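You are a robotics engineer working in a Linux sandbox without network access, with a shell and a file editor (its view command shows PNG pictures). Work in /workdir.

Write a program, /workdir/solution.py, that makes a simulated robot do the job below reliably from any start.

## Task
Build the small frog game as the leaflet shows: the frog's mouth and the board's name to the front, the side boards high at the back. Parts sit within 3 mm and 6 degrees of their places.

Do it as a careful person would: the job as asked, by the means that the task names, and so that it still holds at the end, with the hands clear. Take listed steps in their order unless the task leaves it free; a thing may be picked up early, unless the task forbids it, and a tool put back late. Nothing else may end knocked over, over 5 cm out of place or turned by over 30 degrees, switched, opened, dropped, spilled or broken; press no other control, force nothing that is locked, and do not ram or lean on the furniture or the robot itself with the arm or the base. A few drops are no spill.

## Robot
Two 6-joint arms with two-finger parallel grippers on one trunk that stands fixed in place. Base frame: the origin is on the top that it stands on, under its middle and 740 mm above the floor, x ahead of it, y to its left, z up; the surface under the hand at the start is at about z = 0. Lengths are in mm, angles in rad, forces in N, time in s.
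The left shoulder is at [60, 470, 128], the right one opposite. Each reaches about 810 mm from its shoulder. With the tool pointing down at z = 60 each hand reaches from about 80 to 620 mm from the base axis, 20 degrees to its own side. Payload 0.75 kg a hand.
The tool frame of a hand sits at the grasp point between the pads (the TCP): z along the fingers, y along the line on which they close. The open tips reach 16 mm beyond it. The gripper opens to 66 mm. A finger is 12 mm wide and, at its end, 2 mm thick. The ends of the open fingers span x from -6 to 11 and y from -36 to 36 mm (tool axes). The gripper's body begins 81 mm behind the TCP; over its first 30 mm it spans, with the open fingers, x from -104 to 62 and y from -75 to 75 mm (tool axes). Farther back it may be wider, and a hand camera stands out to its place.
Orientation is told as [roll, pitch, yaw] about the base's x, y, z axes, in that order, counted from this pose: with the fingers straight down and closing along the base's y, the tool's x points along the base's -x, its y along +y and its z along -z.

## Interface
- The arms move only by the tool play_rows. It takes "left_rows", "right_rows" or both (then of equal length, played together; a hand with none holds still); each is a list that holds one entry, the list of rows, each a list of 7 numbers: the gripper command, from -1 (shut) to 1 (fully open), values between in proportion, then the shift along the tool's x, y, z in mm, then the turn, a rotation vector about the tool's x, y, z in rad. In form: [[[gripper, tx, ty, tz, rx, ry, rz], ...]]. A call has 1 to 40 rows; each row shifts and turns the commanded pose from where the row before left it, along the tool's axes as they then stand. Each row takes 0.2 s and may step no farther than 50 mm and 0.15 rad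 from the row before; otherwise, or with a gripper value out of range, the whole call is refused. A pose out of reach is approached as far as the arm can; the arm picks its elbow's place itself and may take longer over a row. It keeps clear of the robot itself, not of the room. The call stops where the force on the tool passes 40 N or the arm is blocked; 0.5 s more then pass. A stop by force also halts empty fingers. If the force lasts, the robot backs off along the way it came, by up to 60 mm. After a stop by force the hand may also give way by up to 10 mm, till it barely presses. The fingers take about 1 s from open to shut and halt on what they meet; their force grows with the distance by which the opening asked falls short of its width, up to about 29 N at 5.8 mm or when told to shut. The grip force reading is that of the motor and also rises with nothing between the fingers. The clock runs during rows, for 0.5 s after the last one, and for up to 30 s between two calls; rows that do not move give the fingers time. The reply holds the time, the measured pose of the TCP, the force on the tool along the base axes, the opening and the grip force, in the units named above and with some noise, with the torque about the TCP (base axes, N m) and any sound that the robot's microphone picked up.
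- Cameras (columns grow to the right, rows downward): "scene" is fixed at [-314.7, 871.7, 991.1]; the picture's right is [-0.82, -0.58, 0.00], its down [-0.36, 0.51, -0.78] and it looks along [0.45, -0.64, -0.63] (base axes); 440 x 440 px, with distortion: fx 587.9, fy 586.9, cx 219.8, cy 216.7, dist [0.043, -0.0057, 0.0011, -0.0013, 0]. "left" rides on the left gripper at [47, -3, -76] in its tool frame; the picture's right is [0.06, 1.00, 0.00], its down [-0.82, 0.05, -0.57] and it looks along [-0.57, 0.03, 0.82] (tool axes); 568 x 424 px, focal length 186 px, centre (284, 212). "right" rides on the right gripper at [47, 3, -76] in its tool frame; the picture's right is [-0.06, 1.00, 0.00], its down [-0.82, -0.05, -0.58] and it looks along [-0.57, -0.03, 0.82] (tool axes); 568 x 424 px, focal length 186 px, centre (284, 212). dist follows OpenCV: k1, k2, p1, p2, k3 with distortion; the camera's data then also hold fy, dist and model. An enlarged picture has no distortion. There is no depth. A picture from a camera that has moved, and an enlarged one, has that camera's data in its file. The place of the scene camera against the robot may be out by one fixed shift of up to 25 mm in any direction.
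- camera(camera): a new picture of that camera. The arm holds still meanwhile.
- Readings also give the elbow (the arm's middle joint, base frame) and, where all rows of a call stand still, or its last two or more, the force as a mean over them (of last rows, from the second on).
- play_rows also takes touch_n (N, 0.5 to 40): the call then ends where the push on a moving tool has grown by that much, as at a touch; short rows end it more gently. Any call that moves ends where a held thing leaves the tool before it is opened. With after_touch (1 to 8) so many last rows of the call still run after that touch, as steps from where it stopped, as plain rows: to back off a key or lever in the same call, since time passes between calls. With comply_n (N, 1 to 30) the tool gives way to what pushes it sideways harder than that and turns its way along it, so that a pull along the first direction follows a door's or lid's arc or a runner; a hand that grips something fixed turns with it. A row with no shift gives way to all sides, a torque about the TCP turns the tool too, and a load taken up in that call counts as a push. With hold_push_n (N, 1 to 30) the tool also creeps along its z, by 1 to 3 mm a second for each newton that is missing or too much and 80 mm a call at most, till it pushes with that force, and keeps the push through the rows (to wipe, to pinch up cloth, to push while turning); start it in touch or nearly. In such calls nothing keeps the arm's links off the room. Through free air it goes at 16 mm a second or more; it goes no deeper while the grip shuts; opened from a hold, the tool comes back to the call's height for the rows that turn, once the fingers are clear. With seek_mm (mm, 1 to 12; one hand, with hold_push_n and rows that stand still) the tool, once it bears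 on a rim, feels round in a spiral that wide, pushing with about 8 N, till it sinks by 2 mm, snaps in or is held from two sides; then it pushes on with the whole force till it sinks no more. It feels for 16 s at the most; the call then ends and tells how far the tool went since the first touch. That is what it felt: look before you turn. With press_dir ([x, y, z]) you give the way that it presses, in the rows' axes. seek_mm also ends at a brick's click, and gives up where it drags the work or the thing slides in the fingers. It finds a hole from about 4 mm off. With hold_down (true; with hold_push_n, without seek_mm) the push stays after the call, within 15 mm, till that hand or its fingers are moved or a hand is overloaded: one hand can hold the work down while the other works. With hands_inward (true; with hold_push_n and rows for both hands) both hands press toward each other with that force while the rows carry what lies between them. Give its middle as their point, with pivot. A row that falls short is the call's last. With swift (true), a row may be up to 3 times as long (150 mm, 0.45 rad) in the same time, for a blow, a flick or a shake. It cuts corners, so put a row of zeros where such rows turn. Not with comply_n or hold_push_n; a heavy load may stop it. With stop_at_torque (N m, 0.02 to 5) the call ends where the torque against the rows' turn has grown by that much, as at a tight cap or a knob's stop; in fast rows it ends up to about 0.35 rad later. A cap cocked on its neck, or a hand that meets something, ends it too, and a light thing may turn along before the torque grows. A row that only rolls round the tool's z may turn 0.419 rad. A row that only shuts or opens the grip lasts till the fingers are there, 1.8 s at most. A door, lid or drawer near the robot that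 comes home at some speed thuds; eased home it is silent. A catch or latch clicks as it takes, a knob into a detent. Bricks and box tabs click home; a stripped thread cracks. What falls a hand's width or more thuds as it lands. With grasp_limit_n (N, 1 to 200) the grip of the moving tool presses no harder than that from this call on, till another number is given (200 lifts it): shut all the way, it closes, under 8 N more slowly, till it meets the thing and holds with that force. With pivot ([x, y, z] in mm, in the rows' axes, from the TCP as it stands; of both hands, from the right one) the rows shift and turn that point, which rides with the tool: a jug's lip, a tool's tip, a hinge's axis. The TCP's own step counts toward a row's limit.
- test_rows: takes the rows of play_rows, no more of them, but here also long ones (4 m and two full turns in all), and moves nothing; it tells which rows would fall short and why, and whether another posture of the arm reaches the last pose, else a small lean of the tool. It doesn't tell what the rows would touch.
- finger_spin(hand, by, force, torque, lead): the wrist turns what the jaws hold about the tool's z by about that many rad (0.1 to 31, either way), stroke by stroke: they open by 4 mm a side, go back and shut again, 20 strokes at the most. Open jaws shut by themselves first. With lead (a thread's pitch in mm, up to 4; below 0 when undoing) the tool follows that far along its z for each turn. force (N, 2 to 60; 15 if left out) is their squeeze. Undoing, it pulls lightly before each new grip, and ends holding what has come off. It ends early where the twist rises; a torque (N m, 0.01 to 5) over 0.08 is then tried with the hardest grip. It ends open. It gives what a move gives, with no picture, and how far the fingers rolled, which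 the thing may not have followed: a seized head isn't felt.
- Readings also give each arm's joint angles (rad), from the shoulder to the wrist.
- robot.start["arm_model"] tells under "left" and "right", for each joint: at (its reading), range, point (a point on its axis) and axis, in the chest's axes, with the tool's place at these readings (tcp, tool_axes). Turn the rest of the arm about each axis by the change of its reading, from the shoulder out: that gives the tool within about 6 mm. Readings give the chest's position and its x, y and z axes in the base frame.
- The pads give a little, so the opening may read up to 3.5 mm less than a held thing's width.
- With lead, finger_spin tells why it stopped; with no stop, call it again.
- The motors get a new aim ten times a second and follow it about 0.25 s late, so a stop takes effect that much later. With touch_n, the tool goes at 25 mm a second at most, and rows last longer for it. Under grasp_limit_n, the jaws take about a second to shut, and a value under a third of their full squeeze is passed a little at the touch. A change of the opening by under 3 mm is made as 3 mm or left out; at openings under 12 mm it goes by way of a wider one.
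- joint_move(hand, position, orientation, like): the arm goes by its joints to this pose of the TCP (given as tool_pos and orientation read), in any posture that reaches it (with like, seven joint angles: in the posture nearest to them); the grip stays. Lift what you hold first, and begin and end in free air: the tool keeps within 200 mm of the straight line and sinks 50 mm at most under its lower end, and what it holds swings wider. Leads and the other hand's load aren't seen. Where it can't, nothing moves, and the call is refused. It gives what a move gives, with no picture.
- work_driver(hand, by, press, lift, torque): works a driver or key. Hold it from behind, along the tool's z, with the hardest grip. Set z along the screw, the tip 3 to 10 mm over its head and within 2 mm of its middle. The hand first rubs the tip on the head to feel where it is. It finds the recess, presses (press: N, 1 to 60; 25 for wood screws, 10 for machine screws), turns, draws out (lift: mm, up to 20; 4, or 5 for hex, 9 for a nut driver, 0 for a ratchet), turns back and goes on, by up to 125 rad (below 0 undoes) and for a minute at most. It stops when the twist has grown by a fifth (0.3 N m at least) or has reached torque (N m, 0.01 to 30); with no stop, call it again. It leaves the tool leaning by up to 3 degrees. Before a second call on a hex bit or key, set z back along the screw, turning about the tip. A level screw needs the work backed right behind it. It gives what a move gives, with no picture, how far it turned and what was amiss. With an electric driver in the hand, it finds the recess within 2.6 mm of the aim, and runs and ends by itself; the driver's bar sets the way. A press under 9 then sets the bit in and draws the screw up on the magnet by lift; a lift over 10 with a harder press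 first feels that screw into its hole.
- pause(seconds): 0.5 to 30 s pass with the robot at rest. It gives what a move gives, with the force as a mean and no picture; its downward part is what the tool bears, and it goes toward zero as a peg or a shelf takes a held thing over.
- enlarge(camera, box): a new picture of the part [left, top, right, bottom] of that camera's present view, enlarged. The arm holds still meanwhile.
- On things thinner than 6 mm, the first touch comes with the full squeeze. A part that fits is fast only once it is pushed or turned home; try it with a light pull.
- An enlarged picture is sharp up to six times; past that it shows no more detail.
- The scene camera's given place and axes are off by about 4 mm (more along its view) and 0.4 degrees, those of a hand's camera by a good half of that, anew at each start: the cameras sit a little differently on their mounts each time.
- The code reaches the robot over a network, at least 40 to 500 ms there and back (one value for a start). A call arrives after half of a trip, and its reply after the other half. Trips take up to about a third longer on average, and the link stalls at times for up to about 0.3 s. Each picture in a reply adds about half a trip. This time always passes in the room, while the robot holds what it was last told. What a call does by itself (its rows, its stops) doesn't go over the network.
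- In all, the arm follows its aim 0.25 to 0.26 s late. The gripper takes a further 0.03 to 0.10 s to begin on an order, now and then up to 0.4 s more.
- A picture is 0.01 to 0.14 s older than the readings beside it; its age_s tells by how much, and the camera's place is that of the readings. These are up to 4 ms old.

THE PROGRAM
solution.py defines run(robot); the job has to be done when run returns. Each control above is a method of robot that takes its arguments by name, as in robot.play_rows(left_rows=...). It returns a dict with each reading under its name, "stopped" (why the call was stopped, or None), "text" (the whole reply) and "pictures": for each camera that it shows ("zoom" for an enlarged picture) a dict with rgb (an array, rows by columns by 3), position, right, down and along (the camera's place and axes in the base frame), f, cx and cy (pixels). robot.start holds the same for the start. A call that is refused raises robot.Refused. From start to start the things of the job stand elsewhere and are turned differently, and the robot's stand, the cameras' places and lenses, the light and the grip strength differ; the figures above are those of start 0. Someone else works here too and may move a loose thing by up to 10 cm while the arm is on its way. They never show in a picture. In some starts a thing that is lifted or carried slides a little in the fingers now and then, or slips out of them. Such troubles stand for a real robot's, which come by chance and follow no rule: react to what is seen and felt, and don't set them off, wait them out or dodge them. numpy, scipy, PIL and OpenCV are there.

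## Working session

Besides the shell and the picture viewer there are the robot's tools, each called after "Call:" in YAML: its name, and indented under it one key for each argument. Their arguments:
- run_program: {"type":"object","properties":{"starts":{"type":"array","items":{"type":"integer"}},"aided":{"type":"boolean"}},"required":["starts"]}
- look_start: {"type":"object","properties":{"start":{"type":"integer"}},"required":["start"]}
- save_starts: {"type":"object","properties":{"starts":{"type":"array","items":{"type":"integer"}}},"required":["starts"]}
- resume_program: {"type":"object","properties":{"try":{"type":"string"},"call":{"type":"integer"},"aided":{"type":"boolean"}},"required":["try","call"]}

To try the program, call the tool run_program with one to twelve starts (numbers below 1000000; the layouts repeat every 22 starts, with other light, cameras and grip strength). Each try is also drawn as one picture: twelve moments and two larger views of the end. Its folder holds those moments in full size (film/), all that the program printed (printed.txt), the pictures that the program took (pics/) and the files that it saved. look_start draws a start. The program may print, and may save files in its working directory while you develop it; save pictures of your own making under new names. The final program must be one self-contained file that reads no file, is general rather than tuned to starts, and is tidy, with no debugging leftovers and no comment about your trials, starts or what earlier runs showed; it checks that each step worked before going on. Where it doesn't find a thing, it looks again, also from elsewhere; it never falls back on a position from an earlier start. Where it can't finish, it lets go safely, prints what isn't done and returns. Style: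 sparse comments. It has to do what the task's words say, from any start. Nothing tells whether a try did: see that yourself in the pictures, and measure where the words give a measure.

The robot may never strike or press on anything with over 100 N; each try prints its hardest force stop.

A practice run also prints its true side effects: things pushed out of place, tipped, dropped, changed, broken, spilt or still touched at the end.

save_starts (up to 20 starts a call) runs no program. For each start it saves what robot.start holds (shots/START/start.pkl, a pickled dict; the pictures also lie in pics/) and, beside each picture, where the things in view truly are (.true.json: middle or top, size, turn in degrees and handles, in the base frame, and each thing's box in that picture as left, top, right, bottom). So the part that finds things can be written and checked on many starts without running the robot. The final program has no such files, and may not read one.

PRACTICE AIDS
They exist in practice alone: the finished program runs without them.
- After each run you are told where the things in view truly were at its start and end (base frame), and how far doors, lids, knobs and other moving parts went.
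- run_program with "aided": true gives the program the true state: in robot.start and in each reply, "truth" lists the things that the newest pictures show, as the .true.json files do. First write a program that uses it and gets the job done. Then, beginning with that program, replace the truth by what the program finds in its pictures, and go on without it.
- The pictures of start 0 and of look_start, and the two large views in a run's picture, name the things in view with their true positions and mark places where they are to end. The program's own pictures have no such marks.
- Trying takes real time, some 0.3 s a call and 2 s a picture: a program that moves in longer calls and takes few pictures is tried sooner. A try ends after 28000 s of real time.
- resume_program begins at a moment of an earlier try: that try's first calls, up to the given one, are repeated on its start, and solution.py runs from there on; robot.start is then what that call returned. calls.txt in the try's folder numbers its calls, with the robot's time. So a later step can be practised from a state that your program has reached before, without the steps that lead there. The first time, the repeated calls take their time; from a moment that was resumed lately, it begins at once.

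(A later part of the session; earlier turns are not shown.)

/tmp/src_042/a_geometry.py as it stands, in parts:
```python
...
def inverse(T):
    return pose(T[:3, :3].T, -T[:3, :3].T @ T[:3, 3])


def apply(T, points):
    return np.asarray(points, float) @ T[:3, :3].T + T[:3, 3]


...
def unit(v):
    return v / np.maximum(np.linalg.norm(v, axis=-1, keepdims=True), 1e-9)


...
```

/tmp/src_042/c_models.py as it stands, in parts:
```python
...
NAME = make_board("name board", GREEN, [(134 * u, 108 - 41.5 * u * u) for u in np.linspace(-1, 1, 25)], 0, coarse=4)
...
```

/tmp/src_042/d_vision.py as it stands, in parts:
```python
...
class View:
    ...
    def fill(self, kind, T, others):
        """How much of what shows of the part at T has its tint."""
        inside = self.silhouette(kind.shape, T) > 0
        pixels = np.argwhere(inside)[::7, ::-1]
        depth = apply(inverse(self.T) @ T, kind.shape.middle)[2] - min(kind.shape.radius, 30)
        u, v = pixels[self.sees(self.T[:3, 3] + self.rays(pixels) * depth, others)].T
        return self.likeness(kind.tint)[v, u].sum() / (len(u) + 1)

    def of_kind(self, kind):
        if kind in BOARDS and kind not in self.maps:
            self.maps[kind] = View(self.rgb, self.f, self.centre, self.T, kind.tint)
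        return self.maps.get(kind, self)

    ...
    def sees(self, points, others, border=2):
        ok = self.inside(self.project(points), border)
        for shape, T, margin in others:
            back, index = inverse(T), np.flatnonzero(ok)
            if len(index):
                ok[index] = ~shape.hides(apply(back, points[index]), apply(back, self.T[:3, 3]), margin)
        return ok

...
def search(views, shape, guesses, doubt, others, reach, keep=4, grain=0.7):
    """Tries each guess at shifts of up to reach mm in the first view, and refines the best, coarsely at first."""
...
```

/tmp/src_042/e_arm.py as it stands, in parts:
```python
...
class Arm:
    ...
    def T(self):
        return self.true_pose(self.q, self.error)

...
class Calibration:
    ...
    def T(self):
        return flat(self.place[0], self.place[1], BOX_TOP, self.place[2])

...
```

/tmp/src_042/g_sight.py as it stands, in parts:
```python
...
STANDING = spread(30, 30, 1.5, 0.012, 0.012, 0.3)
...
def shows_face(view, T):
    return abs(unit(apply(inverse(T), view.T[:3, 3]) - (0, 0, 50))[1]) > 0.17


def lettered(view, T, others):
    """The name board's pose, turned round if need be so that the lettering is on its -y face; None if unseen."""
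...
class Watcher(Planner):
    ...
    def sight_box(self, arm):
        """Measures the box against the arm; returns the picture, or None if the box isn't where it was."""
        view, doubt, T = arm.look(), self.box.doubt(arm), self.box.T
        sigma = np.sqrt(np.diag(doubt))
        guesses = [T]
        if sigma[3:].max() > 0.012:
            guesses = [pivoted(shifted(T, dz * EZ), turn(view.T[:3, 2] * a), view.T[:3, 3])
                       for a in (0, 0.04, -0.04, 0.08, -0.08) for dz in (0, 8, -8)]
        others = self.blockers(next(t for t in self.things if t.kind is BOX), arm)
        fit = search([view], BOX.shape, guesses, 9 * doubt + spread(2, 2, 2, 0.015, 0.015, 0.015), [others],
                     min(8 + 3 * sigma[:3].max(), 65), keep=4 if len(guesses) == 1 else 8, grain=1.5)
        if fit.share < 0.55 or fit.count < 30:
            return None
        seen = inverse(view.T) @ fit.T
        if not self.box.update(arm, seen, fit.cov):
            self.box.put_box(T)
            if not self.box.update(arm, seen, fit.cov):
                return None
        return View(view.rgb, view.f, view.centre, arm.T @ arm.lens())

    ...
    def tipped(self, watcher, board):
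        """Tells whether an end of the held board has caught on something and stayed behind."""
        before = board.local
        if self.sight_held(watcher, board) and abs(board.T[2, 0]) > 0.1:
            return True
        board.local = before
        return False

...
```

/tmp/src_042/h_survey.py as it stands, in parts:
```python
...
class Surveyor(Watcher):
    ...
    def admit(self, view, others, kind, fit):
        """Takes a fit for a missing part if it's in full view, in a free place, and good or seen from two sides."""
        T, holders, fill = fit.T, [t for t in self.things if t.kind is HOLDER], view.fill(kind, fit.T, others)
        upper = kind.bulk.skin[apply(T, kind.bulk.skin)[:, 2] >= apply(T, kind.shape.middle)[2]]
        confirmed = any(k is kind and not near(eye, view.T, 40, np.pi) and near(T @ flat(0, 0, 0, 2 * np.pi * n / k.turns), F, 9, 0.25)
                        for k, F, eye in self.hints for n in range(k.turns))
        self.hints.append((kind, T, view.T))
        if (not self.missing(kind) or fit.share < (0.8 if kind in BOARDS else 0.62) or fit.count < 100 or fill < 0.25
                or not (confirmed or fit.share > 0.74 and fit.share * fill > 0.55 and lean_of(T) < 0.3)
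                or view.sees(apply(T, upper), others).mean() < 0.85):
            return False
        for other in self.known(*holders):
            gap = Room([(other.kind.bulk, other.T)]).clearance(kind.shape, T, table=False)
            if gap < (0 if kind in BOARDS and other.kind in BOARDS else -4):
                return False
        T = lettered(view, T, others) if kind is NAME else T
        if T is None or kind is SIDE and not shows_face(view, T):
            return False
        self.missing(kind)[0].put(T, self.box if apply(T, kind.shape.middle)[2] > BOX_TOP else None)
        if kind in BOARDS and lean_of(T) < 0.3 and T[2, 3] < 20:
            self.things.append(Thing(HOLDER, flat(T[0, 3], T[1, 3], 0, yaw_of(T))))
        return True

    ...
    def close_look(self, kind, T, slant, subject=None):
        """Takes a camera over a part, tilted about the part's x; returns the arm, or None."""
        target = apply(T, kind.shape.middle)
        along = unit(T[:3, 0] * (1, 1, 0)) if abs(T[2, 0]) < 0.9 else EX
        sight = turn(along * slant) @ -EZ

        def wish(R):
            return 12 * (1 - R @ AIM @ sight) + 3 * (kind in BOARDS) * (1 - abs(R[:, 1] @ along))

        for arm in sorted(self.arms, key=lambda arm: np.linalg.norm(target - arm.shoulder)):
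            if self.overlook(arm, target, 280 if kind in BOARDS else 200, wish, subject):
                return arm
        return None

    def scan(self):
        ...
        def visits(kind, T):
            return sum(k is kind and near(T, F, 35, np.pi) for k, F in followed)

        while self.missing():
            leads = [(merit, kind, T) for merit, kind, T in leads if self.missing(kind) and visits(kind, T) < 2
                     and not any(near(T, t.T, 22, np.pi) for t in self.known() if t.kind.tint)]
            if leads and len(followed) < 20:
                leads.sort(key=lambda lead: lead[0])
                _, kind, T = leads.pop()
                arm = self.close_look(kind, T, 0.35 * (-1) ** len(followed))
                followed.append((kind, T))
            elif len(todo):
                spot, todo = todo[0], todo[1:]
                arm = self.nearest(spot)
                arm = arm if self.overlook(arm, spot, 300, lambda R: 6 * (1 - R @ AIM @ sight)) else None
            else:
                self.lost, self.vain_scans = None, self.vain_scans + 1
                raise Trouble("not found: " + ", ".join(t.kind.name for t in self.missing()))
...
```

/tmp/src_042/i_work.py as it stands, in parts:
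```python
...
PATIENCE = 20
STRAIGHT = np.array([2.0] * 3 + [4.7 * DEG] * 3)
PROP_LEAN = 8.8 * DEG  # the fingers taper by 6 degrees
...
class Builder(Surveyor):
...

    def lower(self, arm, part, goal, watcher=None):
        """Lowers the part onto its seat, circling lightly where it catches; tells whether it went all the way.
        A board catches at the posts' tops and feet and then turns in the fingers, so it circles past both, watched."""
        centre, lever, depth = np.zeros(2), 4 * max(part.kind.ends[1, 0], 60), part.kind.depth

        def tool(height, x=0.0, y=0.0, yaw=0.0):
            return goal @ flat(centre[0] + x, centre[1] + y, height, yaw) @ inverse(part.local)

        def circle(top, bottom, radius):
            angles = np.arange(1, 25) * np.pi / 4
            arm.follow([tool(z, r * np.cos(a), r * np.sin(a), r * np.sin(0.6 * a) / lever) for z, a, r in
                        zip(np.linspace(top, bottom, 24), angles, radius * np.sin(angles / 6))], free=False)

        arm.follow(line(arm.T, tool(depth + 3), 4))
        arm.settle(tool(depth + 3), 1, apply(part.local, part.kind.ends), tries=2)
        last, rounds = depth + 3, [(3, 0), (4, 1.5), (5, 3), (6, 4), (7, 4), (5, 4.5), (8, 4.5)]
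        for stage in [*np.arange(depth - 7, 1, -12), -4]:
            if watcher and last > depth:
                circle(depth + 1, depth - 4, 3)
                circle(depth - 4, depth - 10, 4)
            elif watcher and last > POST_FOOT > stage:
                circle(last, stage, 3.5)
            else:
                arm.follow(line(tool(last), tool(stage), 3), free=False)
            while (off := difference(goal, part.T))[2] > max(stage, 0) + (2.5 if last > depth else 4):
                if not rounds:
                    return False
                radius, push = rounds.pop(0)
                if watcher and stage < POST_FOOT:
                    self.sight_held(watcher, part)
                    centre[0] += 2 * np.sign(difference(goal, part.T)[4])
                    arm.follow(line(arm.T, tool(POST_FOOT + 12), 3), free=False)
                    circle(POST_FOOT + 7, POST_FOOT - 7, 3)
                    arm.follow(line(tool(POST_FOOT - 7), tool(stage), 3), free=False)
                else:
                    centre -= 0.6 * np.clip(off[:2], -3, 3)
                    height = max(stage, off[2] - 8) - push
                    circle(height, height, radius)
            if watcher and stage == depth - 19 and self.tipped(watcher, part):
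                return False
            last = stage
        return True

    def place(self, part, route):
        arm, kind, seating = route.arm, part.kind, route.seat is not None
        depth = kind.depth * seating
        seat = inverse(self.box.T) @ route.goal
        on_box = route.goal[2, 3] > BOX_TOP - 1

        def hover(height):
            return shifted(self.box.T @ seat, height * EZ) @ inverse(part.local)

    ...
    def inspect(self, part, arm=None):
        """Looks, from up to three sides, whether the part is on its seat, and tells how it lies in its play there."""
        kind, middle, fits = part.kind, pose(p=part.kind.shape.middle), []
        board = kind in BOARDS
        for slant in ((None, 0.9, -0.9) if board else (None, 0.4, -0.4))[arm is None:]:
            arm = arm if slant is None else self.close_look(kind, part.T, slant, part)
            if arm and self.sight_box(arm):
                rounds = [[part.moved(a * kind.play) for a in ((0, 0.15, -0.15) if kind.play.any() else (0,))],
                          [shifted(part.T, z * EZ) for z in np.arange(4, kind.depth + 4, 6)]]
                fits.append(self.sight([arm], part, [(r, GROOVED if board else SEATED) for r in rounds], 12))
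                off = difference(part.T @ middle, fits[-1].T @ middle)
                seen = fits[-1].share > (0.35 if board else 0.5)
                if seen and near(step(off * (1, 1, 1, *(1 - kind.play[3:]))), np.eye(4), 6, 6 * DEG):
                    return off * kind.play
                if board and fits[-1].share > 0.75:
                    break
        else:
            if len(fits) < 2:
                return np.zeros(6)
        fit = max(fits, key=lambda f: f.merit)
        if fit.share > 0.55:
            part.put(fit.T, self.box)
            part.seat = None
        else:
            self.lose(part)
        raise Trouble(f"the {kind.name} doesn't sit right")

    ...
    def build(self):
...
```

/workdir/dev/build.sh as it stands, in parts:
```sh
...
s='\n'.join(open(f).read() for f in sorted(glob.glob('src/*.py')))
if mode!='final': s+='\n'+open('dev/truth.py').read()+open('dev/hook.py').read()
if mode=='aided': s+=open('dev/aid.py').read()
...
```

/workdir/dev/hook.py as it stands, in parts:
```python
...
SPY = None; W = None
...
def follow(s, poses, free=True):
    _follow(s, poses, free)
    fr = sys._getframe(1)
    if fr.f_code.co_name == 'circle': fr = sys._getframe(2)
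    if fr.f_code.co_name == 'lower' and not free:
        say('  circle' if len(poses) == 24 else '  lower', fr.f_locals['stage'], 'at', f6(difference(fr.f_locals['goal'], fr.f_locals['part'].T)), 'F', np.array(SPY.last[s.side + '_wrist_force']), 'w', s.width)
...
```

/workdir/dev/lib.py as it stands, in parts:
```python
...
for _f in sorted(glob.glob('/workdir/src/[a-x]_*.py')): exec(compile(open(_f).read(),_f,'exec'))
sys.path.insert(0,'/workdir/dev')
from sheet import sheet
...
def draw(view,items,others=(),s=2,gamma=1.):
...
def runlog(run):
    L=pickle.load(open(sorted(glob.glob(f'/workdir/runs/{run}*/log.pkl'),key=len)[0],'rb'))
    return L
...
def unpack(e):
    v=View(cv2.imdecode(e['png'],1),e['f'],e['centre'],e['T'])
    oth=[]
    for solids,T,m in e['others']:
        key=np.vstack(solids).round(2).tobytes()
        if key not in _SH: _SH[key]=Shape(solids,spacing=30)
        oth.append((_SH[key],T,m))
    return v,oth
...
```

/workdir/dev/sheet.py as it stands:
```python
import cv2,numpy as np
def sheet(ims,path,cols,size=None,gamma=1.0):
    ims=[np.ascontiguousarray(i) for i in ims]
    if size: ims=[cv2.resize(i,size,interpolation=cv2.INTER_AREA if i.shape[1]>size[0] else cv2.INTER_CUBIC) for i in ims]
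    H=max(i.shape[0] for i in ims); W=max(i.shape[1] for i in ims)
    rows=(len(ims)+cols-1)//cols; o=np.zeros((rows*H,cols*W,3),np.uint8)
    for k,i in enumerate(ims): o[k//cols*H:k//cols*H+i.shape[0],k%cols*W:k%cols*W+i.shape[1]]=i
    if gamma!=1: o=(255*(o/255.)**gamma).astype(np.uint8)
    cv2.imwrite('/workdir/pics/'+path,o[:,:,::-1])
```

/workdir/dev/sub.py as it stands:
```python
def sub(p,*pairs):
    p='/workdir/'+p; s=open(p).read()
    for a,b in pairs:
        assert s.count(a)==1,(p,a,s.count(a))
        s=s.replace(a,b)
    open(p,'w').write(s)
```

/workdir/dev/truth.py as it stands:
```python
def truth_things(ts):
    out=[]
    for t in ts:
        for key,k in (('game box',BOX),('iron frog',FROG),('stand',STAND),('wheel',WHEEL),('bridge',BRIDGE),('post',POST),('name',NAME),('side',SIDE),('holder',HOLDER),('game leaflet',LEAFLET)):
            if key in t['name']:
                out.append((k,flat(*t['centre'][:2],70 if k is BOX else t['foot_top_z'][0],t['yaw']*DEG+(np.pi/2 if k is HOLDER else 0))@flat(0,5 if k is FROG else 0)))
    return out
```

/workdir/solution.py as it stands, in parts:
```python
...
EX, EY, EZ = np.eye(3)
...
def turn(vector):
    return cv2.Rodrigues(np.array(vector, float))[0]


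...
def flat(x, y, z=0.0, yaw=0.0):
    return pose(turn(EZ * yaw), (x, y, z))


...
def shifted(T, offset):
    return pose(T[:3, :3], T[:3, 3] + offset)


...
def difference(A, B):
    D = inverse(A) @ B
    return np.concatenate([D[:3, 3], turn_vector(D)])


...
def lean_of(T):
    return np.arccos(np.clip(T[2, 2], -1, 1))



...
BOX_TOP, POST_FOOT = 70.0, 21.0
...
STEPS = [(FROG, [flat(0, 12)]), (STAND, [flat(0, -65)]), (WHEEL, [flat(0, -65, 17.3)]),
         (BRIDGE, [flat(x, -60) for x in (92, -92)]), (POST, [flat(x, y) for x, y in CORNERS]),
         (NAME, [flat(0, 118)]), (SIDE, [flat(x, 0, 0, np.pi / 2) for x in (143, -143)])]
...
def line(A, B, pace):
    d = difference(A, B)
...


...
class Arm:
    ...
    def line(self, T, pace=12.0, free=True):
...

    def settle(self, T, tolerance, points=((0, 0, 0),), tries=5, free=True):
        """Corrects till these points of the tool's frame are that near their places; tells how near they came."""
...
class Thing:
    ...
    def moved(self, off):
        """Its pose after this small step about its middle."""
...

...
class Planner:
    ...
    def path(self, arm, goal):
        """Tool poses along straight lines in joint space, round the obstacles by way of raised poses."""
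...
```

```bash
cd /workdir; grep -E "^\[(43|45|47|61|67|42[4-9]|43[0-4])\]" runs/042_start77/log.txt | grep -E "tile|ADMIT" | cut -c1-130; cat > /tmp/t_nb.py <<'E'
import os; os.chdir('/workdir')
exec(open('dev/lib.py').read())
L=runlog('042_start77'); ims=[]
for i,e in enumerate(L):
    if e['tag']=='tile' and e['call'] in (45,47,67,73):
        v,oth=unpack(e['views'][0]); U=next(U for K,U in truth_things(e['truth']) if K is NAME)
        f=search([v.of_kind(NAME)],NAME.shape,[U],STANDING,[oth],20)
        upper = NAME.bulk.skin[apply(f.T, NAME.bulk.skin)[:, 2] >= apply(f.T, NAME.shape.middle)[2]]
        r=lettered(v,f.T,oth)
        print(i,e['call'],f.share,f.count,'sees',v.sees(apply(f.T,upper),oth).mean(),'face',shows_face(v,f.T),unit(apply(inverse(f.T), v.T[:3, 3]) - (0, 0, 50)),r is not None, v.fill(NAME,f.T,oth))
        ims.append(draw(v,[(NAME.shape,f.T)],oth,s=1))
sheet(ims,'a.png',2)
E
python /tmp/t_nb.py
```

```text
[43]   #19 tile left [263.8 159.  301.8] []
[43]     ADMIT side board share 0.86 n 236 fill 0.97 [298.6 255.    5.8] | vs truth [ 6.7 -1.6 -0.2] [ 0.6 -0.6  0.3]
[43]     ADMIT side board share 0.88 n 205 fill 0.95 [300.8 302.9   5.7] | vs truth [ 6.9 -1.7 -0.3] [ 0.3 -0.4  0.3]
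[45]   #20 tile left [258.5 261.1 322.5] []
[47]   #21 tile left [269.1 255.9 319. ] []
[61]   #28 tile left [204.2 286.7 321.6] []
[67]   #31 tile left [302.7 445.2 323.9] []
[424]   #133 tile left [132.  178.8 367.4] [('brass paddle wheel', [285.0, 28.0, 103.0], -89.0, 9)]
[426]   #134 tile left [269.6 258.5 319.4] [('brass paddle wheel', [285.0, 28.0, 103.0], -89.0, 9)]
[426]     ADMIT name board share 0.86 n 297 fill 0.58 [303.4 351.3   5.9] | vs truth [ 7.5 -1.3 -0.1] [ 0.9 -0.1  0. ]
20 45 0.9035349 297 sees 1.0 face True [-0.14 -0.31  0.94] True 0.57375383
21 47 0.9048128 298 sees 1.0 face True [-0.11 -0.33  0.94] True 0.5882864
31 67 0.96308726 298 sees 1.0 face True [-0.02  0.33  0.94] True 0.9576153
34 73 0.94895595 222 sees 0.7752808988764045 face False [-0.18  0.16  0.97] False 0.86458945
```

View /workdir/pics/a.png

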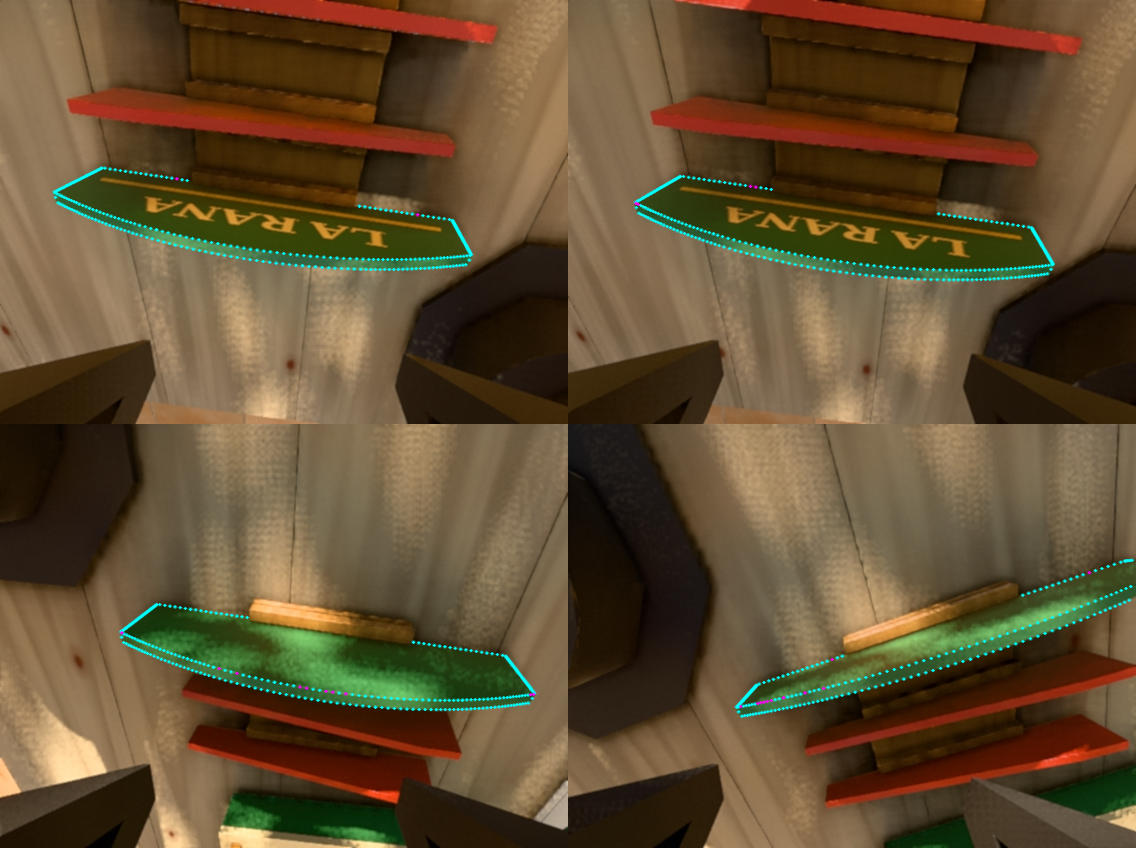

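```bash
cd /workdir; python - <<'E'
import sys; sys.path.insert(0,'dev')
from sub import sub
s=open('src/i_work.py').read()
a=s.index("    def lower("); b=s.index("    def place(")
s=s[:a]+'''    def lower(self, arm, part, goal, watcher=None):
        """Lowers the part onto its seat, circling lightly where it catches; tells whether it went in.
        A board that catches turns in the fingers, so it's watched, and circles past the posts' tops and feet."""
        centre, lever, depth = np.zeros(2), 4 * max(part.kind.ends[1, 0], 60), part.kind.depth

        def tool(height, x=0.0, y=0.0, yaw=0.0):
            return goal @ flat(centre[0] + x, centre[1] + y, height, yaw) @ inverse(part.local)

        def sink(top, bottom):
            arm.follow(line(tool(top), tool(bottom), 3), free=False)

        def circle(top, bottom, radius):
            angles = np.arange(1, 25) * np.pi / 4
            arm.follow([tool(z, r * np.cos(a), r * np.sin(a), r * np.sin(0.6 * a) / lever) for z, a, r in
                        zip(np.linspace(top, bottom, 24), angles, radius * np.sin(angles / 6))], free=False)

        arm.follow(line(arm.T, tool(depth + 3), 4))
        arm.settle(tool(depth + 3), 1, apply(part.local, part.kind.ends), tries=2)
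        last, rounds = depth + 3, [(3, 0), (4, 1.5), (5, 3), (6, 4), (7, 4), (5, 4.5), (8, 4.5)]
        for stage in (depth - 7, depth - 19) if watcher else (*np.arange(depth - 7, 1, -12), -4):
            if watcher and last > depth:
                circle(depth + 1, depth - 4, 3)
                circle(depth - 4, depth - 10, 4)
            else:
                sink(last, stage)
            while (off := difference(goal, part.T))[2] > max(stage, 0) + (2.5 if last > depth else 4):
                if not rounds:
                    return False
                radius, push = rounds.pop(0)
                centre[:] = np.clip(centre - 0.6 * np.clip(off[:2], -3, 3), -4, 4)
                height = max(stage, off[2] - 8) - push
                circle(height, height, radius)
            last = stage
        if not watcher:
            return np.hypot(*off[:2]) < 4.5
        if self.tipped(watcher, part):
            return False
        centre[:] = 0
        sink(last, POST_FOOT + 6)
        circle(POST_FOOT + 6, POST_FOOT - 14, 3)
        sink(POST_FOOT - 14, -2)
        return True

'''+s[b:]
open('src/i_work.py','w').write(s)
sub('src/i_work.py',
("STRAIGHT = np.array([2.0] * 3","STRAIGHT = np.array([1.4] * 3"),
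("""                          [shifted(part.T, z * EZ) for z in np.arange(4, kind.depth + 4, 6)]]
""","""                          [part.moved(np.array([0, 0, z, 0, pitch, 0])) for z in np.arange(4, kind.depth + 4, 6)
                           for pitch in ((0, 0.09, -0.09) if board else (0,))]]
"""))
sub('src/g_sight.py',("if fit.share < 0.55 or fit.count < 30:","if fit.share < (0.55 if fit.count > 30 else 0.85) or fit.count < 12:"))
sub('src/h_survey.py',
("""                or not (confirmed or fit.share > 0.74 and fit.share * fill > 0.55 and lean_of(T) < 0.3)
""","""                or not (confirmed or fit.share > 0.74 and fit.share * fill > (0.45 if kind is NAME else 0.55) and lean_of(T) < 0.3)
"""),
("""        sight = turn(along * slant) @ -EZ
""","""        sight = turn(along * np.copysign(1, along[0]) * slant) @ -EZ
"""),
("0.35 * (-1) ** len(followed))","0.35 * (-1) ** (visits(kind, T) + self.vain_scans))"))
sub('dev/hook.py',("if fr.f_code.co_name == 'circle': fr = sys._getframe(2)","if fr.f_code.co_name in ('circle', 'sink'): fr = sys._getframe(2)"))
E
cat > dev/x_boards.py <<'E'

def main(W):
    global FORCE
    FORCE = int(W.arms[0].read[0, 3] * 10) % 2
    print('forced', FORCE)
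    STEPS[:] = STEPS[4:]
    W.build()
E
dev/build.sh dev dev/x_boards.py; python - <<'E'
import sys; sys.path.insert(0,'/workdir/dev')
from sub import sub
sub('/workdir/solution.py',("""        centre[:] = 0
        sink(last, POST_FOOT + 6)
        circle(POST_FOOT + 6, POST_FOOT - 14, 3)
""","""        centre[:] = FORCE * np.array([[1.5, 4], [-3.5, -1], [0, -4], [3.5, 1]][SPY.n % 4])
        sink(last, POST_FOOT + 6)
        circle(POST_FOOT + 6, POST_FOOT - 14, 3 * (1 - FORCE))
"""))
E
```

```text
dev 2120 lines
Traceback (most recent call last):
  File "<stdin>", line 3, in <module>
  File "/workdir/dev/sub.py", line 2, in sub
    p='/workdir/'+p; s=open(p).read()
                       ~~~~^^^
FileNotFoundError: [Errno 2] No such file or directory: '/workdir//workdir/solution.py'
```

Call:
run_program:
  starts: [72,75,77,79,82,83,44,39]
  aided: true

```text
start 72: the program ran to its end; ended at 779 s after 358 calls; force stops 0; side effects: none; picture: runs/043_start72/film.png
truly, at the start (base frame, mm): frog game box middle [265.0, -6.0, 44.0], turned 17.0 degrees; grooved corner post middle [396.0, -237.0, 35.0], turned -148.0 degrees; grooved corner post middle [449.0, -216.0, 35.0], turned 76.0 degrees; grooved corner post middle [508.0, -219.0, 35.0], turned 49.0 degrees; grooved corner post middle [456.0, -283.0, 35.0], turned -76.0 degrees; green name board middle [335.0, 354.0, 60.0], turned 8.0 degrees; red side board middle [341.0, 307.0, 40.0], turned 8.0 degrees; red side board middle [348.0, 259.0, 40.0], turned 8.0 degrees; green iron frog middle [244.0, -264.0, 30.0], turned -86.0 degrees; black mill stand middle [318.0, -245.0, 22.0], turned -90.0 degrees; brass paddle wheel middle [140.0, -281.0, 15.0], turned 76.0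 degrees; black iron bridge middle [348.0, -458.0, 19.0], turned -132.0 degrees; black iron bridge middle [517.0, -352.0, 19.0], turned -167.0 degrees; frog game leaflet middle [605.0, 47.0, 133.0], turned -82.0 degrees; wooden board holder middle [341.0, 307.0, 10.0], turned -82.0 degrees
truly, at the end (base frame, mm): frog game box middle [265.0, -6.0, 44.0], turned 17.0 degrees; grooved corner post middle [436.0, -77.0, 105.0], turned 105.0 degrees; grooved corner post middle [93.0, 66.0, 105.0], turned -163.0 degrees; grooved corner post middle [162.0, -160.0, 105.0], turned 19.0 degrees; grooved corner post middle [367.0, 149.0, 105.0], turned -73.0 degrees; green name board middle [230.0, 107.0, 124.0], turned 17.0 degrees; red side board middle [126.0, -47.0, 104.0], turned 107.0 degrees; red side board middle [401.0, 36.0, 104.0], turned 107.0 degrees; green iron frog middle [244.0, -264.0, 30.0], turned -86.0 degrees; black mill stand middle [318.0, -245.0, 22.0], turned -90.0 degrees; brass paddle wheel middle [140.0, -281.0, 15.0], turned 76.0 degrees; black iron bridge middle [348.0, -458.0, 19.0], turned -132.0 degrees; black iron bridge middle [517.0, -352.0, 19.0], turned -167.0 degrees; wooden board holder middle [340.0, 310.0, 10.0], turned -82.0 degrees
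forced 0
the frog game is built
calls 358 pics 131 real 971 cpu 147

start 75: the program ran to its end; ended at 809 s after 365 calls; force stops 0; side effects: none; picture: runs/043_start75/film.png
truly, at the start (base frame, mm): frog game box middle [358.0, -19.0, 44.0], turned -92.0 degrees; grooved corner post middle [506.0, -255.0, 35.0], turned 160.0 degrees; grooved corner post middle [220.0, -390.0, 35.0], turned 109.0 degrees; grooved corner post middle [473.0, -461.0, 35.0], turned -27.0 degrees; grooved corner post middle [363.0, -224.0, 35.0], turned 123.0 degrees; green name board middle [373.0, 344.0, 60.0], turned -27.0 degrees; red side board middle [351.0, 301.0, 40.0], turned -27.0 degrees; red side board middle [329.0, 259.0, 40.0], turned -27.0 degrees; green iron frog middle [276.0, -283.0, 30.0], turned 101.0 degrees; black mill stand middle [123.0, -103.0, 22.0], turned 60.0 degrees; brass paddle wheel middle [427.0, -283.0, 15.0], turned 84.0 degrees; black iron bridge middle [530.0, -347.0, 19.0], turned 175.0 degrees; black iron bridge middle [388.0, -367.0, 19.0], turned -35.0 degrees; wooden board holder middle [351.0, 301.0, 10.0], turned -117.0 degrees; frog game leaflet middle [636.0, 15.0, 133.0], turned -83.0 degrees
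truly, at the end (base frame, mm): frog game box middle [358.0, -19.0, 44.0], turned -92.0 degrees; grooved corner post middle [473.0, -165.0, 105.0], turned -92.0 degrees; grooved corner post middle [236.0, -159.0, 105.0], turned 89.0 degrees; grooved corner post middle [480.0, 120.0, 105.0], turned 178.0 degrees; grooved corner post middle [245.0, 127.0, 105.0], turned 89.0 degrees; green name board middle [477.0, -23.0, 124.0], turned -92.0 degrees; red side board middle [363.0, 123.0, 104.0], turned -2.0 degrees; red side board middle [356.0, -162.0, 104.0], turned -1.0 degrees; green iron frog middle [276.0, -283.0, 30.0], turned 101.0 degrees; black mill stand middle [123.0, -103.0, 22.0], turned 60.0 degrees; brass paddle wheel middle [427.0, -283.0, 15.0], turned 84.0 degrees; black iron bridge middle [530.0, -347.0, 19.0], turned 175.0 degrees; black iron bridge middle [388.0, -367.0, 19.0], turned -35.0 degrees; wooden board holder middle [352.0, 304.0, 10.0], turned -117.0 degrees
forced 1
stopped in row 10 (left hand): the held thing left the tool; the commanded pose is now the measured one
the side board has slipped out of the hand
the side board isn't where it was
the frog game is built
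calls 365 pics 119 real 1059 cpu 171

start 77: the program ran to its end; ended at 817 s after 339 calls; force stops 0; side effects: none; picture: runs/043_start77/film.png
truly, at the start (base frame, mm): frog game box middle [350.0, 27.0, 44.0], turned -89.0 degrees; grooved corner post middle [383.0, -247.0, 35.0], turned -81.0 degrees; grooved corner post middle [448.0, -182.0, 35.0], turned -114.0 degrees; grooved corner post middle [472.0, -317.0, 35.0], turned 30.0 degrees; grooved corner post middle [118.0, -315.0, 35.0], turned -145.0 degrees; green name board middle [296.0, 353.0, 60.0], turned -3.0 degrees; red side board middle [294.0, 305.0, 40.0], turned -3.0 degrees; red side board middle [292.0, 257.0, 40.0], turned -3.0 degrees; green iron frog middle [238.0, -201.0, 30.0], turned -112.0 degrees; black mill stand middle [590.0, -359.0, 22.0], turned 60.0 degrees; brass paddle wheel middle [88.0, -252.0, 15.0], turned -167.0 degrees; black iron bridge middle [312.0, -420.0, 19.0], turned 25.0 degrees; black iron bridge middle [255.0, -336.0, 19.0], turned -158.0 degrees; frog game leaflet middle [619.0, 65.0, 133.0], turned -94.0 degrees; wooden board holder middle [294.0, 305.0, 10.0], turned -93.0 degrees
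truly, at the end (base frame, mm): frog game box middle [350.0, 27.0, 44.0], turned -89.0 degrees; grooved corner post middle [466.0, 172.0, 105.0], turned 91.0 degrees; grooved corner post middle [471.0, -113.0, 105.0], turned 179.0 degrees; grooved corner post middle [230.0, 168.0, 105.0], turned 1.0 degrees; grooved corner post middle [235.0, -118.0, 105.0], turned -179.0 degrees; green name board middle [469.0, 30.0, 124.0], turned -89.0 degrees; red side board middle [352.0, -116.0, 104.0], turned 1.0 degrees; red side board middle [347.0, 169.0, 104.0], turned 1.0 degrees; green iron frog middle [238.0, -201.0, 30.0], turned -112.0 degrees; black mill stand middle [590.0, -359.0, 22.0], turned 60.0 degrees; brass paddle wheel middle [88.0, -252.0, 15.0], turned -167.0 degrees; black iron bridge middle [312.0, -420.0, 19.0], turned 25.0 degrees; black iron bridge middle [255.0, -336.0, 19.0], turned -158.0 degrees; wooden board holder middle [294.0, 306.0, 10.0], turned -92.0 degrees
forced 0
the frog game is built
calls 339 pics 108 real 990 cpu 109

start 79: the program ran to its end; ended at 989 s after 384 calls; force stops 0; side effects: none; picture: runs/043_start79/film.png
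truly, at the start (base frame, mm): frog game box middle [355.0, 11.0, 44.0], turned -92.0 degrees; grooved corner post middle [228.0, -310.0, 35.0], turned -127.0 degrees; grooved corner post middle [444.0, -277.0, 35.0], turned 171.0 degrees; grooved corner post middle [426.0, -185.0, 35.0], turned 110.0 degrees; grooved corner post middle [472.0, -357.0, 35.0], turned 38.0 degrees; green name board middle [365.0, 352.0, 60.0], turned -9.0 degrees; red side board middle [358.0, 304.0, 40.0], turned -9.0 degrees; red side board middle [350.0, 257.0, 40.0], turned -9.0 degrees; green iron frog middle [175.0, -220.0, 30.0], turned 74.0 degrees; black mill stand middle [316.0, -227.0, 22.0], turned -74.0 degrees; brass paddle wheel middle [552.0, -400.0, 15.0], turned -65.0 degrees; black iron bridge middle [105.0, 16.0, 19.0], turned -80.0 degrees; black iron bridge middle [234.0, -413.0, 19.0], turned -107.0 degrees; frog game leaflet middle [619.0, -37.0, 133.0], turned -89.0 degrees; wooden board holder middle [358.0, 304.0, 10.0], turned -99.0 degrees
truly, at the end (base frame, mm): frog game box middle [355.0, 11.0, 44.0], turned -92.0 degrees; grooved corner post middle [468.0, -135.0, 105.0], turned -95.0 degrees; grooved corner post middle [242.0, 158.0, 105.0], turned 178.0 degrees; grooved corner post middle [232.0, -127.0, 105.0], turned 180.0 degrees; grooved corner post middle [478.0, 150.0, 105.0], turned 88.0 degrees; green name board middle [473.0, 7.0, 124.0], turned -92.0 degrees; red side board middle [350.0, -130.0, 104.0], turned -2.0 degrees; red side board middle [360.0, 154.0, 104.0], turned -2.0 degrees; green iron frog middle [175.0, -220.0, 30.0], turned 74.0 degrees; black mill stand middle [316.0, -227.0, 22.0], turned -74.0 degrees; brass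 paddle wheel middle [552.0, -400.0, 15.0], turned -65.0 degrees; black iron bridge middle [105.0, 16.0, 19.0], turned -80.0 degrees; black iron bridge middle [234.0, -413.0, 19.0], turned -107.0 degrees; wooden board holder middle [358.0, 306.0, 10.0], turned -99.0 degrees
forced 0
the post has shifted in the hand
the post won't go in
the frog game is built
calls 384 pics 123 real 1214 cpu 134

start 82: the program ran to its end; ended at 803 s after 325 calls; force stops 0; side effects: none; picture: runs/043_start82/film.png
truly, at the start (base frame, mm): frog game box middle [306.0, 82.0, 44.0], turned -5.0 degrees; grooved corner post middle [123.0, -127.0, 35.0], turned 104.0 degrees; grooved corner post middle [95.0, -205.0, 35.0], turned 171.0 degrees; grooved corner post middle [547.0, -263.0, 35.0], turned -164.0 degrees; grooved corner post middle [559.0, -203.0, 35.0], turned 133.0 degrees; green name board middle [350.0, 393.0, 60.0], turned -19.0 degrees; red side board middle [334.0, 348.0, 40.0], turned -19.0 degrees; red side board middle [319.0, 302.0, 40.0], turned -19.0 degrees; green iron frog middle [257.0, -134.0, 30.0], turned -171.0 degrees; black mill stand middle [395.0, -171.0, 22.0], turned -156.0 degrees; brass paddle wheel middle [389.0, -263.0, 15.0], turned 38.0 degrees; black iron bridge middle [115.0, -267.0, 19.0], turned -154.0 degrees; black iron bridge middle [320.0, -347.0, 19.0], turned 83.0 degrees; frog game leaflet middle [605.0, 65.0, 133.0], turned -90.0 degrees; wooden board holder middle [334.0, 348.0, 10.0], turned -109.0 degrees
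truly, at the end (base frame, mm): frog game box middle [306.0, 82.0, 44.0], turned -5.0 degrees; grooved corner post middle [458.0, 187.0, 105.0], turned 82.0 degrees; grooved corner post middle [437.0, -48.0, 105.0], turned -5.0 degrees; grooved corner post middle [174.0, 212.0, 105.0], turned 177.0 degrees; grooved corner post middle [153.0, -23.0, 105.0], turned -95.0 degrees; green name board middle [316.0, 200.0, 124.0], turned -5.0 degrees; red side board middle [447.0, 69.0, 104.0], turned 85.0 degrees; red side board middle [164.0, 93.0, 104.0], turned 85.0 degrees; green iron frog middle [257.0, -134.0, 30.0], turned -171.0 degrees; black mill stand middle [395.0, -171.0, 22.0], turned -156.0 degrees; brass paddle wheel middle [389.0, -263.0, 15.0], turned 38.0 degrees; black iron bridge middle [115.0, -267.0, 19.0], turned -154.0 degrees; black iron bridge middle [320.0, -347.0, 19.0], turned 83.0 degrees; wooden board holder middle [334.0, 348.0, 10.0], turned -109.0 degrees
forced 0
the frog game is built
calls 325 pics 114 real 941 cpu 98

start 83: the program ran to its end; ended at 865 s after 390 calls; force stops 0; side effects: none; picture: runs/043_start83/film.png
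truly, at the start (base frame, mm): frog game box middle [327.0, 29.0, 44.0], turned -172.0 degrees; grooved corner post middle [293.0, -449.0, 35.0], turned -138.0 degrees; grooved corner post middle [365.0, -211.0, 35.0], turned 17.0 degrees; grooved corner post middle [247.0, -163.0, 35.0], turned 159.0 degrees; grooved corner post middle [226.0, -309.0, 35.0], turned 135.0 degrees; green name board middle [345.0, 360.0, 60.0], turned -1.0 degrees; red side board middle [345.0, 312.0, 40.0], turned -1.0 degrees; red side board middle [344.0, 264.0, 40.0], turned -1.0 degrees; green iron frog middle [220.0, -239.0, 30.0], turned -1.0 degrees; black mill stand middle [349.0, -365.0, 22.0], turned 171.0 degrees; brass paddle wheel middle [369.0, -460.0, 15.0], turned -53.0 degrees; black iron bridge middle [502.0, -415.0, 19.0], turned -13.0 degrees; black iron bridge middle [114.0, -207.0, 19.0], turned -60.0 degrees; frog game leaflet middle [639.0, 51.0, 133.0], turned -89.0 degrees; wooden board holder middle [345.0, 312.0, 10.0], turned -91.0 degrees
truly, at the end (base frame, mm): frog game box middle [327.0, 29.0, 44.0], turned -172.0 degrees; grooved corner post middle [168.0, 127.0, 105.0], turned 97.0 degrees; grooved corner post middle [452.0, 166.0, 105.0], turned 99.0 degrees; grooved corner post middle [201.0, -108.0, 105.0], turned -81.0 degrees; grooved corner post middle [485.0, -68.0, 105.0], turned 8.0 degrees; green name board middle [344.0, -87.0, 124.0], turned -172.0 degrees; red side board middle [184.0, 10.0, 104.0], turned -82.0 degrees; red side board middle [469.0, 49.0, 104.0], turned -82.0 degrees; green iron frog middle [220.0, -239.0, 30.0], turned -1.0 degrees; black mill stand middle [349.0, -365.0, 22.0], turned 171.0 degrees; brass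 paddle wheel middle [369.0, -460.0, 15.0], turned -53.0 degrees; black iron bridge middle [502.0, -415.0, 19.0], turned -13.0 degrees; black iron bridge middle [114.0, -207.0, 19.0], turned -60.0 degrees; wooden board holder middle [345.0, 316.0, 10.0], turned -90.0 degrees
forced 1
the side board doesn't sit right
the frog game is built
calls 390 pics 134 real 1124 cpu 164

start 44: the program ran to its end; ended at 912 s after 422 calls; force stops 0; side effects: none; picture: runs/043_start44/film.png
truly, at the start (base frame, mm): frog game box middle [247.0, 73.0, 44.0], turned -83.0 degrees; grooved corner post middle [391.0, -274.0, 35.0], turned 93.0 degrees; grooved corner post middle [294.0, -349.0, 35.0], turned -101.0 degrees; grooved corner post middle [347.0, -326.0, 35.0], turned 46.0 degrees; grooved corner post middle [49.0, -306.0, 35.0], turned -89.0 degrees; green name board middle [311.0, 398.0, 60.0], turned 20.0 degrees; red side board middle [328.0, 353.0, 40.0], turned 20.0 degrees; red side board middle [344.0, 308.0, 40.0], turned 20.0 degrees; green iron frog middle [303.0, -185.0, 30.0], turned -58.0 degrees; black mill stand middle [467.0, -374.0, 22.0], turned 150.0 degrees; brass paddle wheel middle [477.0, -235.0, 15.0], turned -145.0 degrees; black iron bridge middle [170.0, -218.0, 19.0], turned 119.0 degrees; black iron bridge middle [165.0, -360.0, 19.0], turned 20.0 degrees; wooden board holder middle [328.0, 353.0, 10.0], turned -70.0 degrees; frog game leaflet middle [591.0, 104.0, 133.0], turned -85.0 degrees
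truly, at the end (base frame, mm): frog game box middle [247.0, 73.0, 44.0], turned -83.0 degrees; grooved corner post middle [381.0, -54.0, 105.0], turned 7.0 degrees; grooved corner post middle [146.0, -82.0, 105.0], turned -79.0 degrees; grooved corner post middle [347.0, 229.0, 105.0], turned -82.0 degrees; grooved corner post middle [113.0, 202.0, 105.0], turned 97.0 degrees; green name board middle [364.0, 88.0, 124.0], turned -83.0 degrees; red side board middle [229.0, 214.0, 104.0], turned 7.0 degrees; red side board middle [264.0, -68.0, 104.0], turned 7.0 degrees; green iron frog middle [303.0, -185.0, 30.0], turned -58.0 degrees; black mill stand middle [467.0, -374.0, 22.0], turned 150.0 degrees; brass paddle wheel middle [477.0, -235.0, 15.0], turned -145.0 degrees; black iron bridge middle [170.0, -218.0, 19.0], turned 119.0 degrees; black iron bridge middle [165.0, -360.0, 19.0], turned 20.0 degrees; wooden board holder middle [327.0, 353.0, 10.0], turned -70.0 degrees
forced 0
the side board has shifted in the hand
the frog game is built
calls 422 pics 135 real 1137 cpu 136

start 39: the program ran to its end; ended at 991 s after 380 calls; force stops 0; side effects: none; picture: runs/043_start39/film.png
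truly, at the start (base frame, mm): frog game box middle [327.0, 29.0, 44.0], turned -172.0 degrees; grooved corner post middle [293.0, -449.0, 35.0], turned -138.0 degrees; grooved corner post middle [365.0, -211.0, 35.0], turned 17.0 degrees; grooved corner post middle [247.0, -163.0, 35.0], turned 159.0 degrees; grooved corner post middle [226.0, -309.0, 35.0], turned 135.0 degrees; green name board middle [345.0, 360.0, 60.0], turned -1.0 degrees; red side board middle [345.0, 312.0, 40.0], turned -1.0 degrees; red side board middle [344.0, 264.0, 40.0], turned -1.0 degrees; green iron frog middle [220.0, -239.0, 30.0], turned -1.0 degrees; black mill stand middle [349.0, -365.0, 22.0], turned 171.0 degrees; brass paddle wheel middle [369.0, -460.0, 15.0], turned -53.0 degrees; black iron bridge middle [502.0, -415.0, 19.0], turned -13.0 degrees; black iron bridge middle [114.0, -207.0, 19.0], turned -60.0 degrees; wooden board holder middle [345.0, 312.0, 10.0], turned -91.0 degrees; frog game leaflet middle [639.0, 51.0, 133.0], turned -89.0 degrees
truly, at the end (base frame, mm): frog game box middle [327.0, 29.0, 44.0], turned -172.0 degrees; grooved corner post middle [169.0, 127.0, 105.0], turned 99.0 degrees; grooved corner post middle [452.0, 165.0, 105.0], turned -82.0 degrees; grooved corner post middle [484.0, -69.0, 105.0], turned 8.0 degrees; grooved corner post middle [201.0, -108.0, 105.0], turned -83.0 degrees; green name board middle [343.0, -88.0, 124.0], turned -172.0 degrees; red side board middle [186.0, 10.0, 104.0], turned -82.0 degrees; red side board middle [468.0, 47.0, 104.0], turned -82.0 degrees; green iron frog middle [220.0, -239.0, 30.0], turned -1.0 degrees; black mill stand middle [349.0, -365.0, 22.0], turned 171.0 degrees; brass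 paddle wheel middle [369.0, -460.0, 15.0], turned -53.0 degrees; black iron bridge middle [502.0, -415.0, 19.0], turned -13.0 degrees; black iron bridge middle [114.0, -207.0, 19.0], turned -60.0 degrees; wooden board holder middle [344.0, 312.0, 10.0], turned -90.0 degrees
forced 1
the frog game is built
calls 380 pics 135 real 1234 cpu 238
```

```bash
cd /workdir; for r in runs/043_*; do echo "== $r"; grep -E "TROUBLE" $r/log.txt | cut -c1-110; grep -B1 -E "^\[[0-9]+\]  grip (left|right) 18" $r/log.txt | grep -E "lower" | sed -E 's/ +/ /g' | cut -c1-100; done; f(){ echo "=== $1"; grep -vE "grip|tile|travel|settle|sight_box" runs/043_start$1/log.txt | awk -F'[][]' -v a=$2 -v b=$3 '$2>=a && $2<=b' | sed -E 's/\| vs truth/|/; s/ +/ /g' | cut -c1-150; }; n=$(grep "doesn't sit" runs/043_start83/log.txt | awk -F'[][]' '{print $2}'); f 83 $((n-24)) $((n+40))
```

```text
== runs/043_start39
[280] lower 51 at [-2.8 -0.7 2.8] [-0.3 0.4 -0.1] F [-0.4 -0.3 2.6] w 5.2
[315] lower 51 at [ 0.2 0.3 -0.9] [-0.3 -0.2 0.3] F [-2. 2.9 9.5] w 4.9
[349] lower 51 at [ 0.2 -0.1 3. ] [ 0.1 -0.5 -0.1] F [-0.3 -0.6 -0.1] w 4.9
== runs/043_start44
[287] TROUBLE the side board has shifted in the hand t 630
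[239] lower 51 at [0.5 0.6 1.3] [ 0.5 -0.6 0.2] F [ 0.5 -1.2 2.7] w 5.1
[338] lower 51 at [-0.6 -0.2 0.5] [-0.1 0.3 -0.1] F [0.7 0.7 8. ] w 4.8
[389] lower 51 at [-0.3 -0.8 0.6] [-0. 0.2 -0. ] F [-0.2 -1.7 4.6] w 4.8
== runs/043_start72
[254] lower 51 at [-0. -0.4 0.4] [-0.1 0. 0.1] F [ 0.5 -0.3 7.1] w 5.3
[287] lower 51 at [-0.4 -0.9 0.2] [-0.1 -0.1 0.3] F [0.6 0.9 5.8] w 4.9
[325] lower 51 at [-1. -0.1 2.9] [-0.1 0.7 -0.1] F [ 0.9 -0.6 0.6] w 4.9
== runs/043_start75
[225] TROUBLE stopped in row 10 (left hand): the held thing left the tool; the commanded pose is now the measu
[286] TROUBLE the side board isn't where it was t 646
[211] lower 51 at [0.2 1.8 4.3] [ 0.6 0.4 -0.1] F [0.6 0.4 0.2] w 5.3
[278] lower 51 at [-0.2 0.1 0.4] [ 0.1 -0.2 0.1] F [-1.8 -0.8 10.1] w 5.0
[322] lower 51 at [ 1.2 -0.1 0.3] [ 0. -0.1 0.1] F [ 0.7 -0.4 5.9] w 5.0
== runs/043_start77
[197] lower 51 at [0.3 0.9 6.2] [ 0.4 -0.4 0.1] F [ 1.3 -0.3 -0.6] w 5.1
[259] lower 51 at [-0.1 0.4 1.6] [-0.3 -0.4 -0.1] F [1.4 0.1 1.1] w 4.9
[306] lower 51 at [ 2.3 -0.2 1.1] [ 0. -0.2 0. ] F [ 2. -0.8 1.7] w 4.9
== runs/043_start79
[190] TROUBLE the post has shifted in the hand t 515
[212] TROUBLE the post won't go in t 575
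[264] lower 51 at [-0.1 1.2 3.2] [ 0.4 -0.2 0. ] F [ 0.7 -0.6 0.7] w 5.1
[316] lower 51 at [ 2. -1. 0.7] [ 0.1 -0.4 0. ] F [-1.7 -1.8 2.6] w 5.0
[351] lower 51 at [ 0.6 -0.9 0.3] [-0.1 -0.1 0.3] F [ 0.6 -0.7 5.8] w 5.0
== runs/043_start82
[219] lower 51 at [ 1. -0.2 -1.2] [-0.2 -0.2 0.1] F [0.5 1.5 4.8] w 5.2
[255] lower 51 at [-0. -1.4 0.1] [-0.4 0.2 0.2] F [ 0. -0.9 5.3] w 4.9
[290] lower 51 at [-0.6 -1.4 0.8] [-0.3 0.2 0.1] F [-0.4 1.1 11.2] w 4.9
== runs/043_start83
[326] TROUBLE the side board doesn't sit right t 755
[249] lower 51 at [-0.2 -1.1 0.7] [-0.6 0.3 -0.3] F [0.3 0.3 0.5] w 5.3
[286] lower 51 at [1.1 0.5 5.4] [ 0.2 -0.5 0.2] F [ 1.5 -0.1 0.5] w 4.9
[321] lower 51 at [-1.4 0.9 14.5] [ 0.1 -1.1 0.1] F [-0.4 7.5 17.3] w 4.9
[359] lower 51 at [0.7 1.2 1.2] [ 0.2 -0.4 0.2] F [-0.2 0.2 0.8] w 4.9
=== 83
[306] #92 sight_held side board share 0.90 n 277 moved [0.2 3.1 0.6] [1.9 0.6 0.3] | [-0.3 6. 1.8] [1.8 0.8 0.7]
[311] #94 sight_held side board share 0.97 n 277 moved [ 0. -0.7 0.2] [-0.8 -0.2 -0.1] | [0.1 3.8 1.1] [-0.6 0.2 0.7]
[314] circle 63 at [-0.5 -0.3 69.9] [ 0.2 -0.4 -0.3] F [ 1.2 -1.8 -0.5] w 4.9
[315] circle 63 at [-0.6 -1.3 63.7] [-0.1 -0.3 -0.2] F [ 1. -2.5 0.8] w 4.9
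[316] lower 51 at [-0.5 -0.4 52.6] [ 0.1 -0.3 -0.2] F [ 0.1 -1.6 1.7] w 4.9
[318] #95 sight_held side board share 0.91 n 248 moved [-0.8 -1.1 -0.3] [ 0.4 0.1 -0. ] | [0.6 4.9 0.3] [ 0.4 -0.2 1. ]
[319] lower 51 at [-0.3 0.3 32.3] [ 0.2 -0.4 -0.1] F [-0.5 0.4 1.9] w 4.9
[320] circle 51 at [-1.9 1.2 15.8] [ 0. -0.3 -0. ] F [-1.4 6.6 11.4] w 4.9
[321] lower 51 at [-1.4 0.9 14.5] [ 0.1 -1.1 0.1] F [-0.4 7.5 17.3] w 4.9
[326] #97 inspect side board share 0.20 n 169 moved [-0.1 1.4 6.8] [-0.3 0.4 -0.1] 
[326] #98 inspect side board share 0.95 n 177 moved [-0.1 -0.1 10.1] [ 0.3 -5.5 -0.9] | [ 3.7 5.1 10.1] [ 0.4 -5.5 0.3]
[326] TROUBLE the side board doesn't sit right t 755
[330] PLAN side board left from [188.5 9.9 84.1] to [188.6 9.9 70. ] tilt 6 cost 0.5 t 760
[334] #100 sight_standing side board share 0.98 n 126 moved [-1.1 -0.8 -0.4] [-0.8 0.1 0.6] | [2.7 4.3 9.6] [-0.5 -5.4 0.8]
[345] #103 sight_held side board share 0.89 n 267 moved [1.4 3. 1.5] [1.7 0.6 0.3] | [0.5 5.6 0.6] [2. 0.5 0.6]
[349] #105 sight_held side board share 0.96 n 267 moved [ 0.2 -0.6 0.6] [-0.7 -0.2 -0.1] | [0. 3.4 0.7] [-0.6 0.2 0. ]
[352] circle 63 at [ 0.5 -0.4 67.5] [-0.1 -0.2 -0.1] F [-0.5 0.3 0.1] w 4.9
[353] circle 63 at [ 0.2 0.1 62.6] [ 0. -0.3 -0. ] F [ 0.8 -3.1 0.3] w 4.9
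[354] lower 51 at [ 0. 0.5 53.6] [ 0. -0.3 0.1] F [ 0.1 -0.5 1.3] w 4.9
[356] #106 sight_held side board share 0.91 n 242 moved [-1.6 -1.3 -0.2] [0.4 0.2 0. ] | [0.4 4.5 1.4] [ 0.4 -0. 0.2]
[357] lower 51 at [ 0.2 1.2 30.7] [ 0. -0.2 0.2] F [-0.5 0. 0.3] w 4.9
[358] circle 51 at [ 1.6 1.5 10.5] [ 0. -0.7 -0. ] F [ 0. -0.3 0.4] w 4.9
[359] lower 51 at [0.7 1.2 1.2] [ 0.2 -0.4 0.2] F [-0.2 0.2 0.8] w 4.9
[364] #108 inspect side board share 0.96 n 162 moved [-0.4 0.2 0.1] [ 0.9 -0.2 -0.1] | [0.5 4.7 0.1] [ 0.9 -0.2 0. ]
[364] inspected side board off -0.0 turned 0.0 [([184.0, 10.0, 104.0], -82.0, 0)]
```

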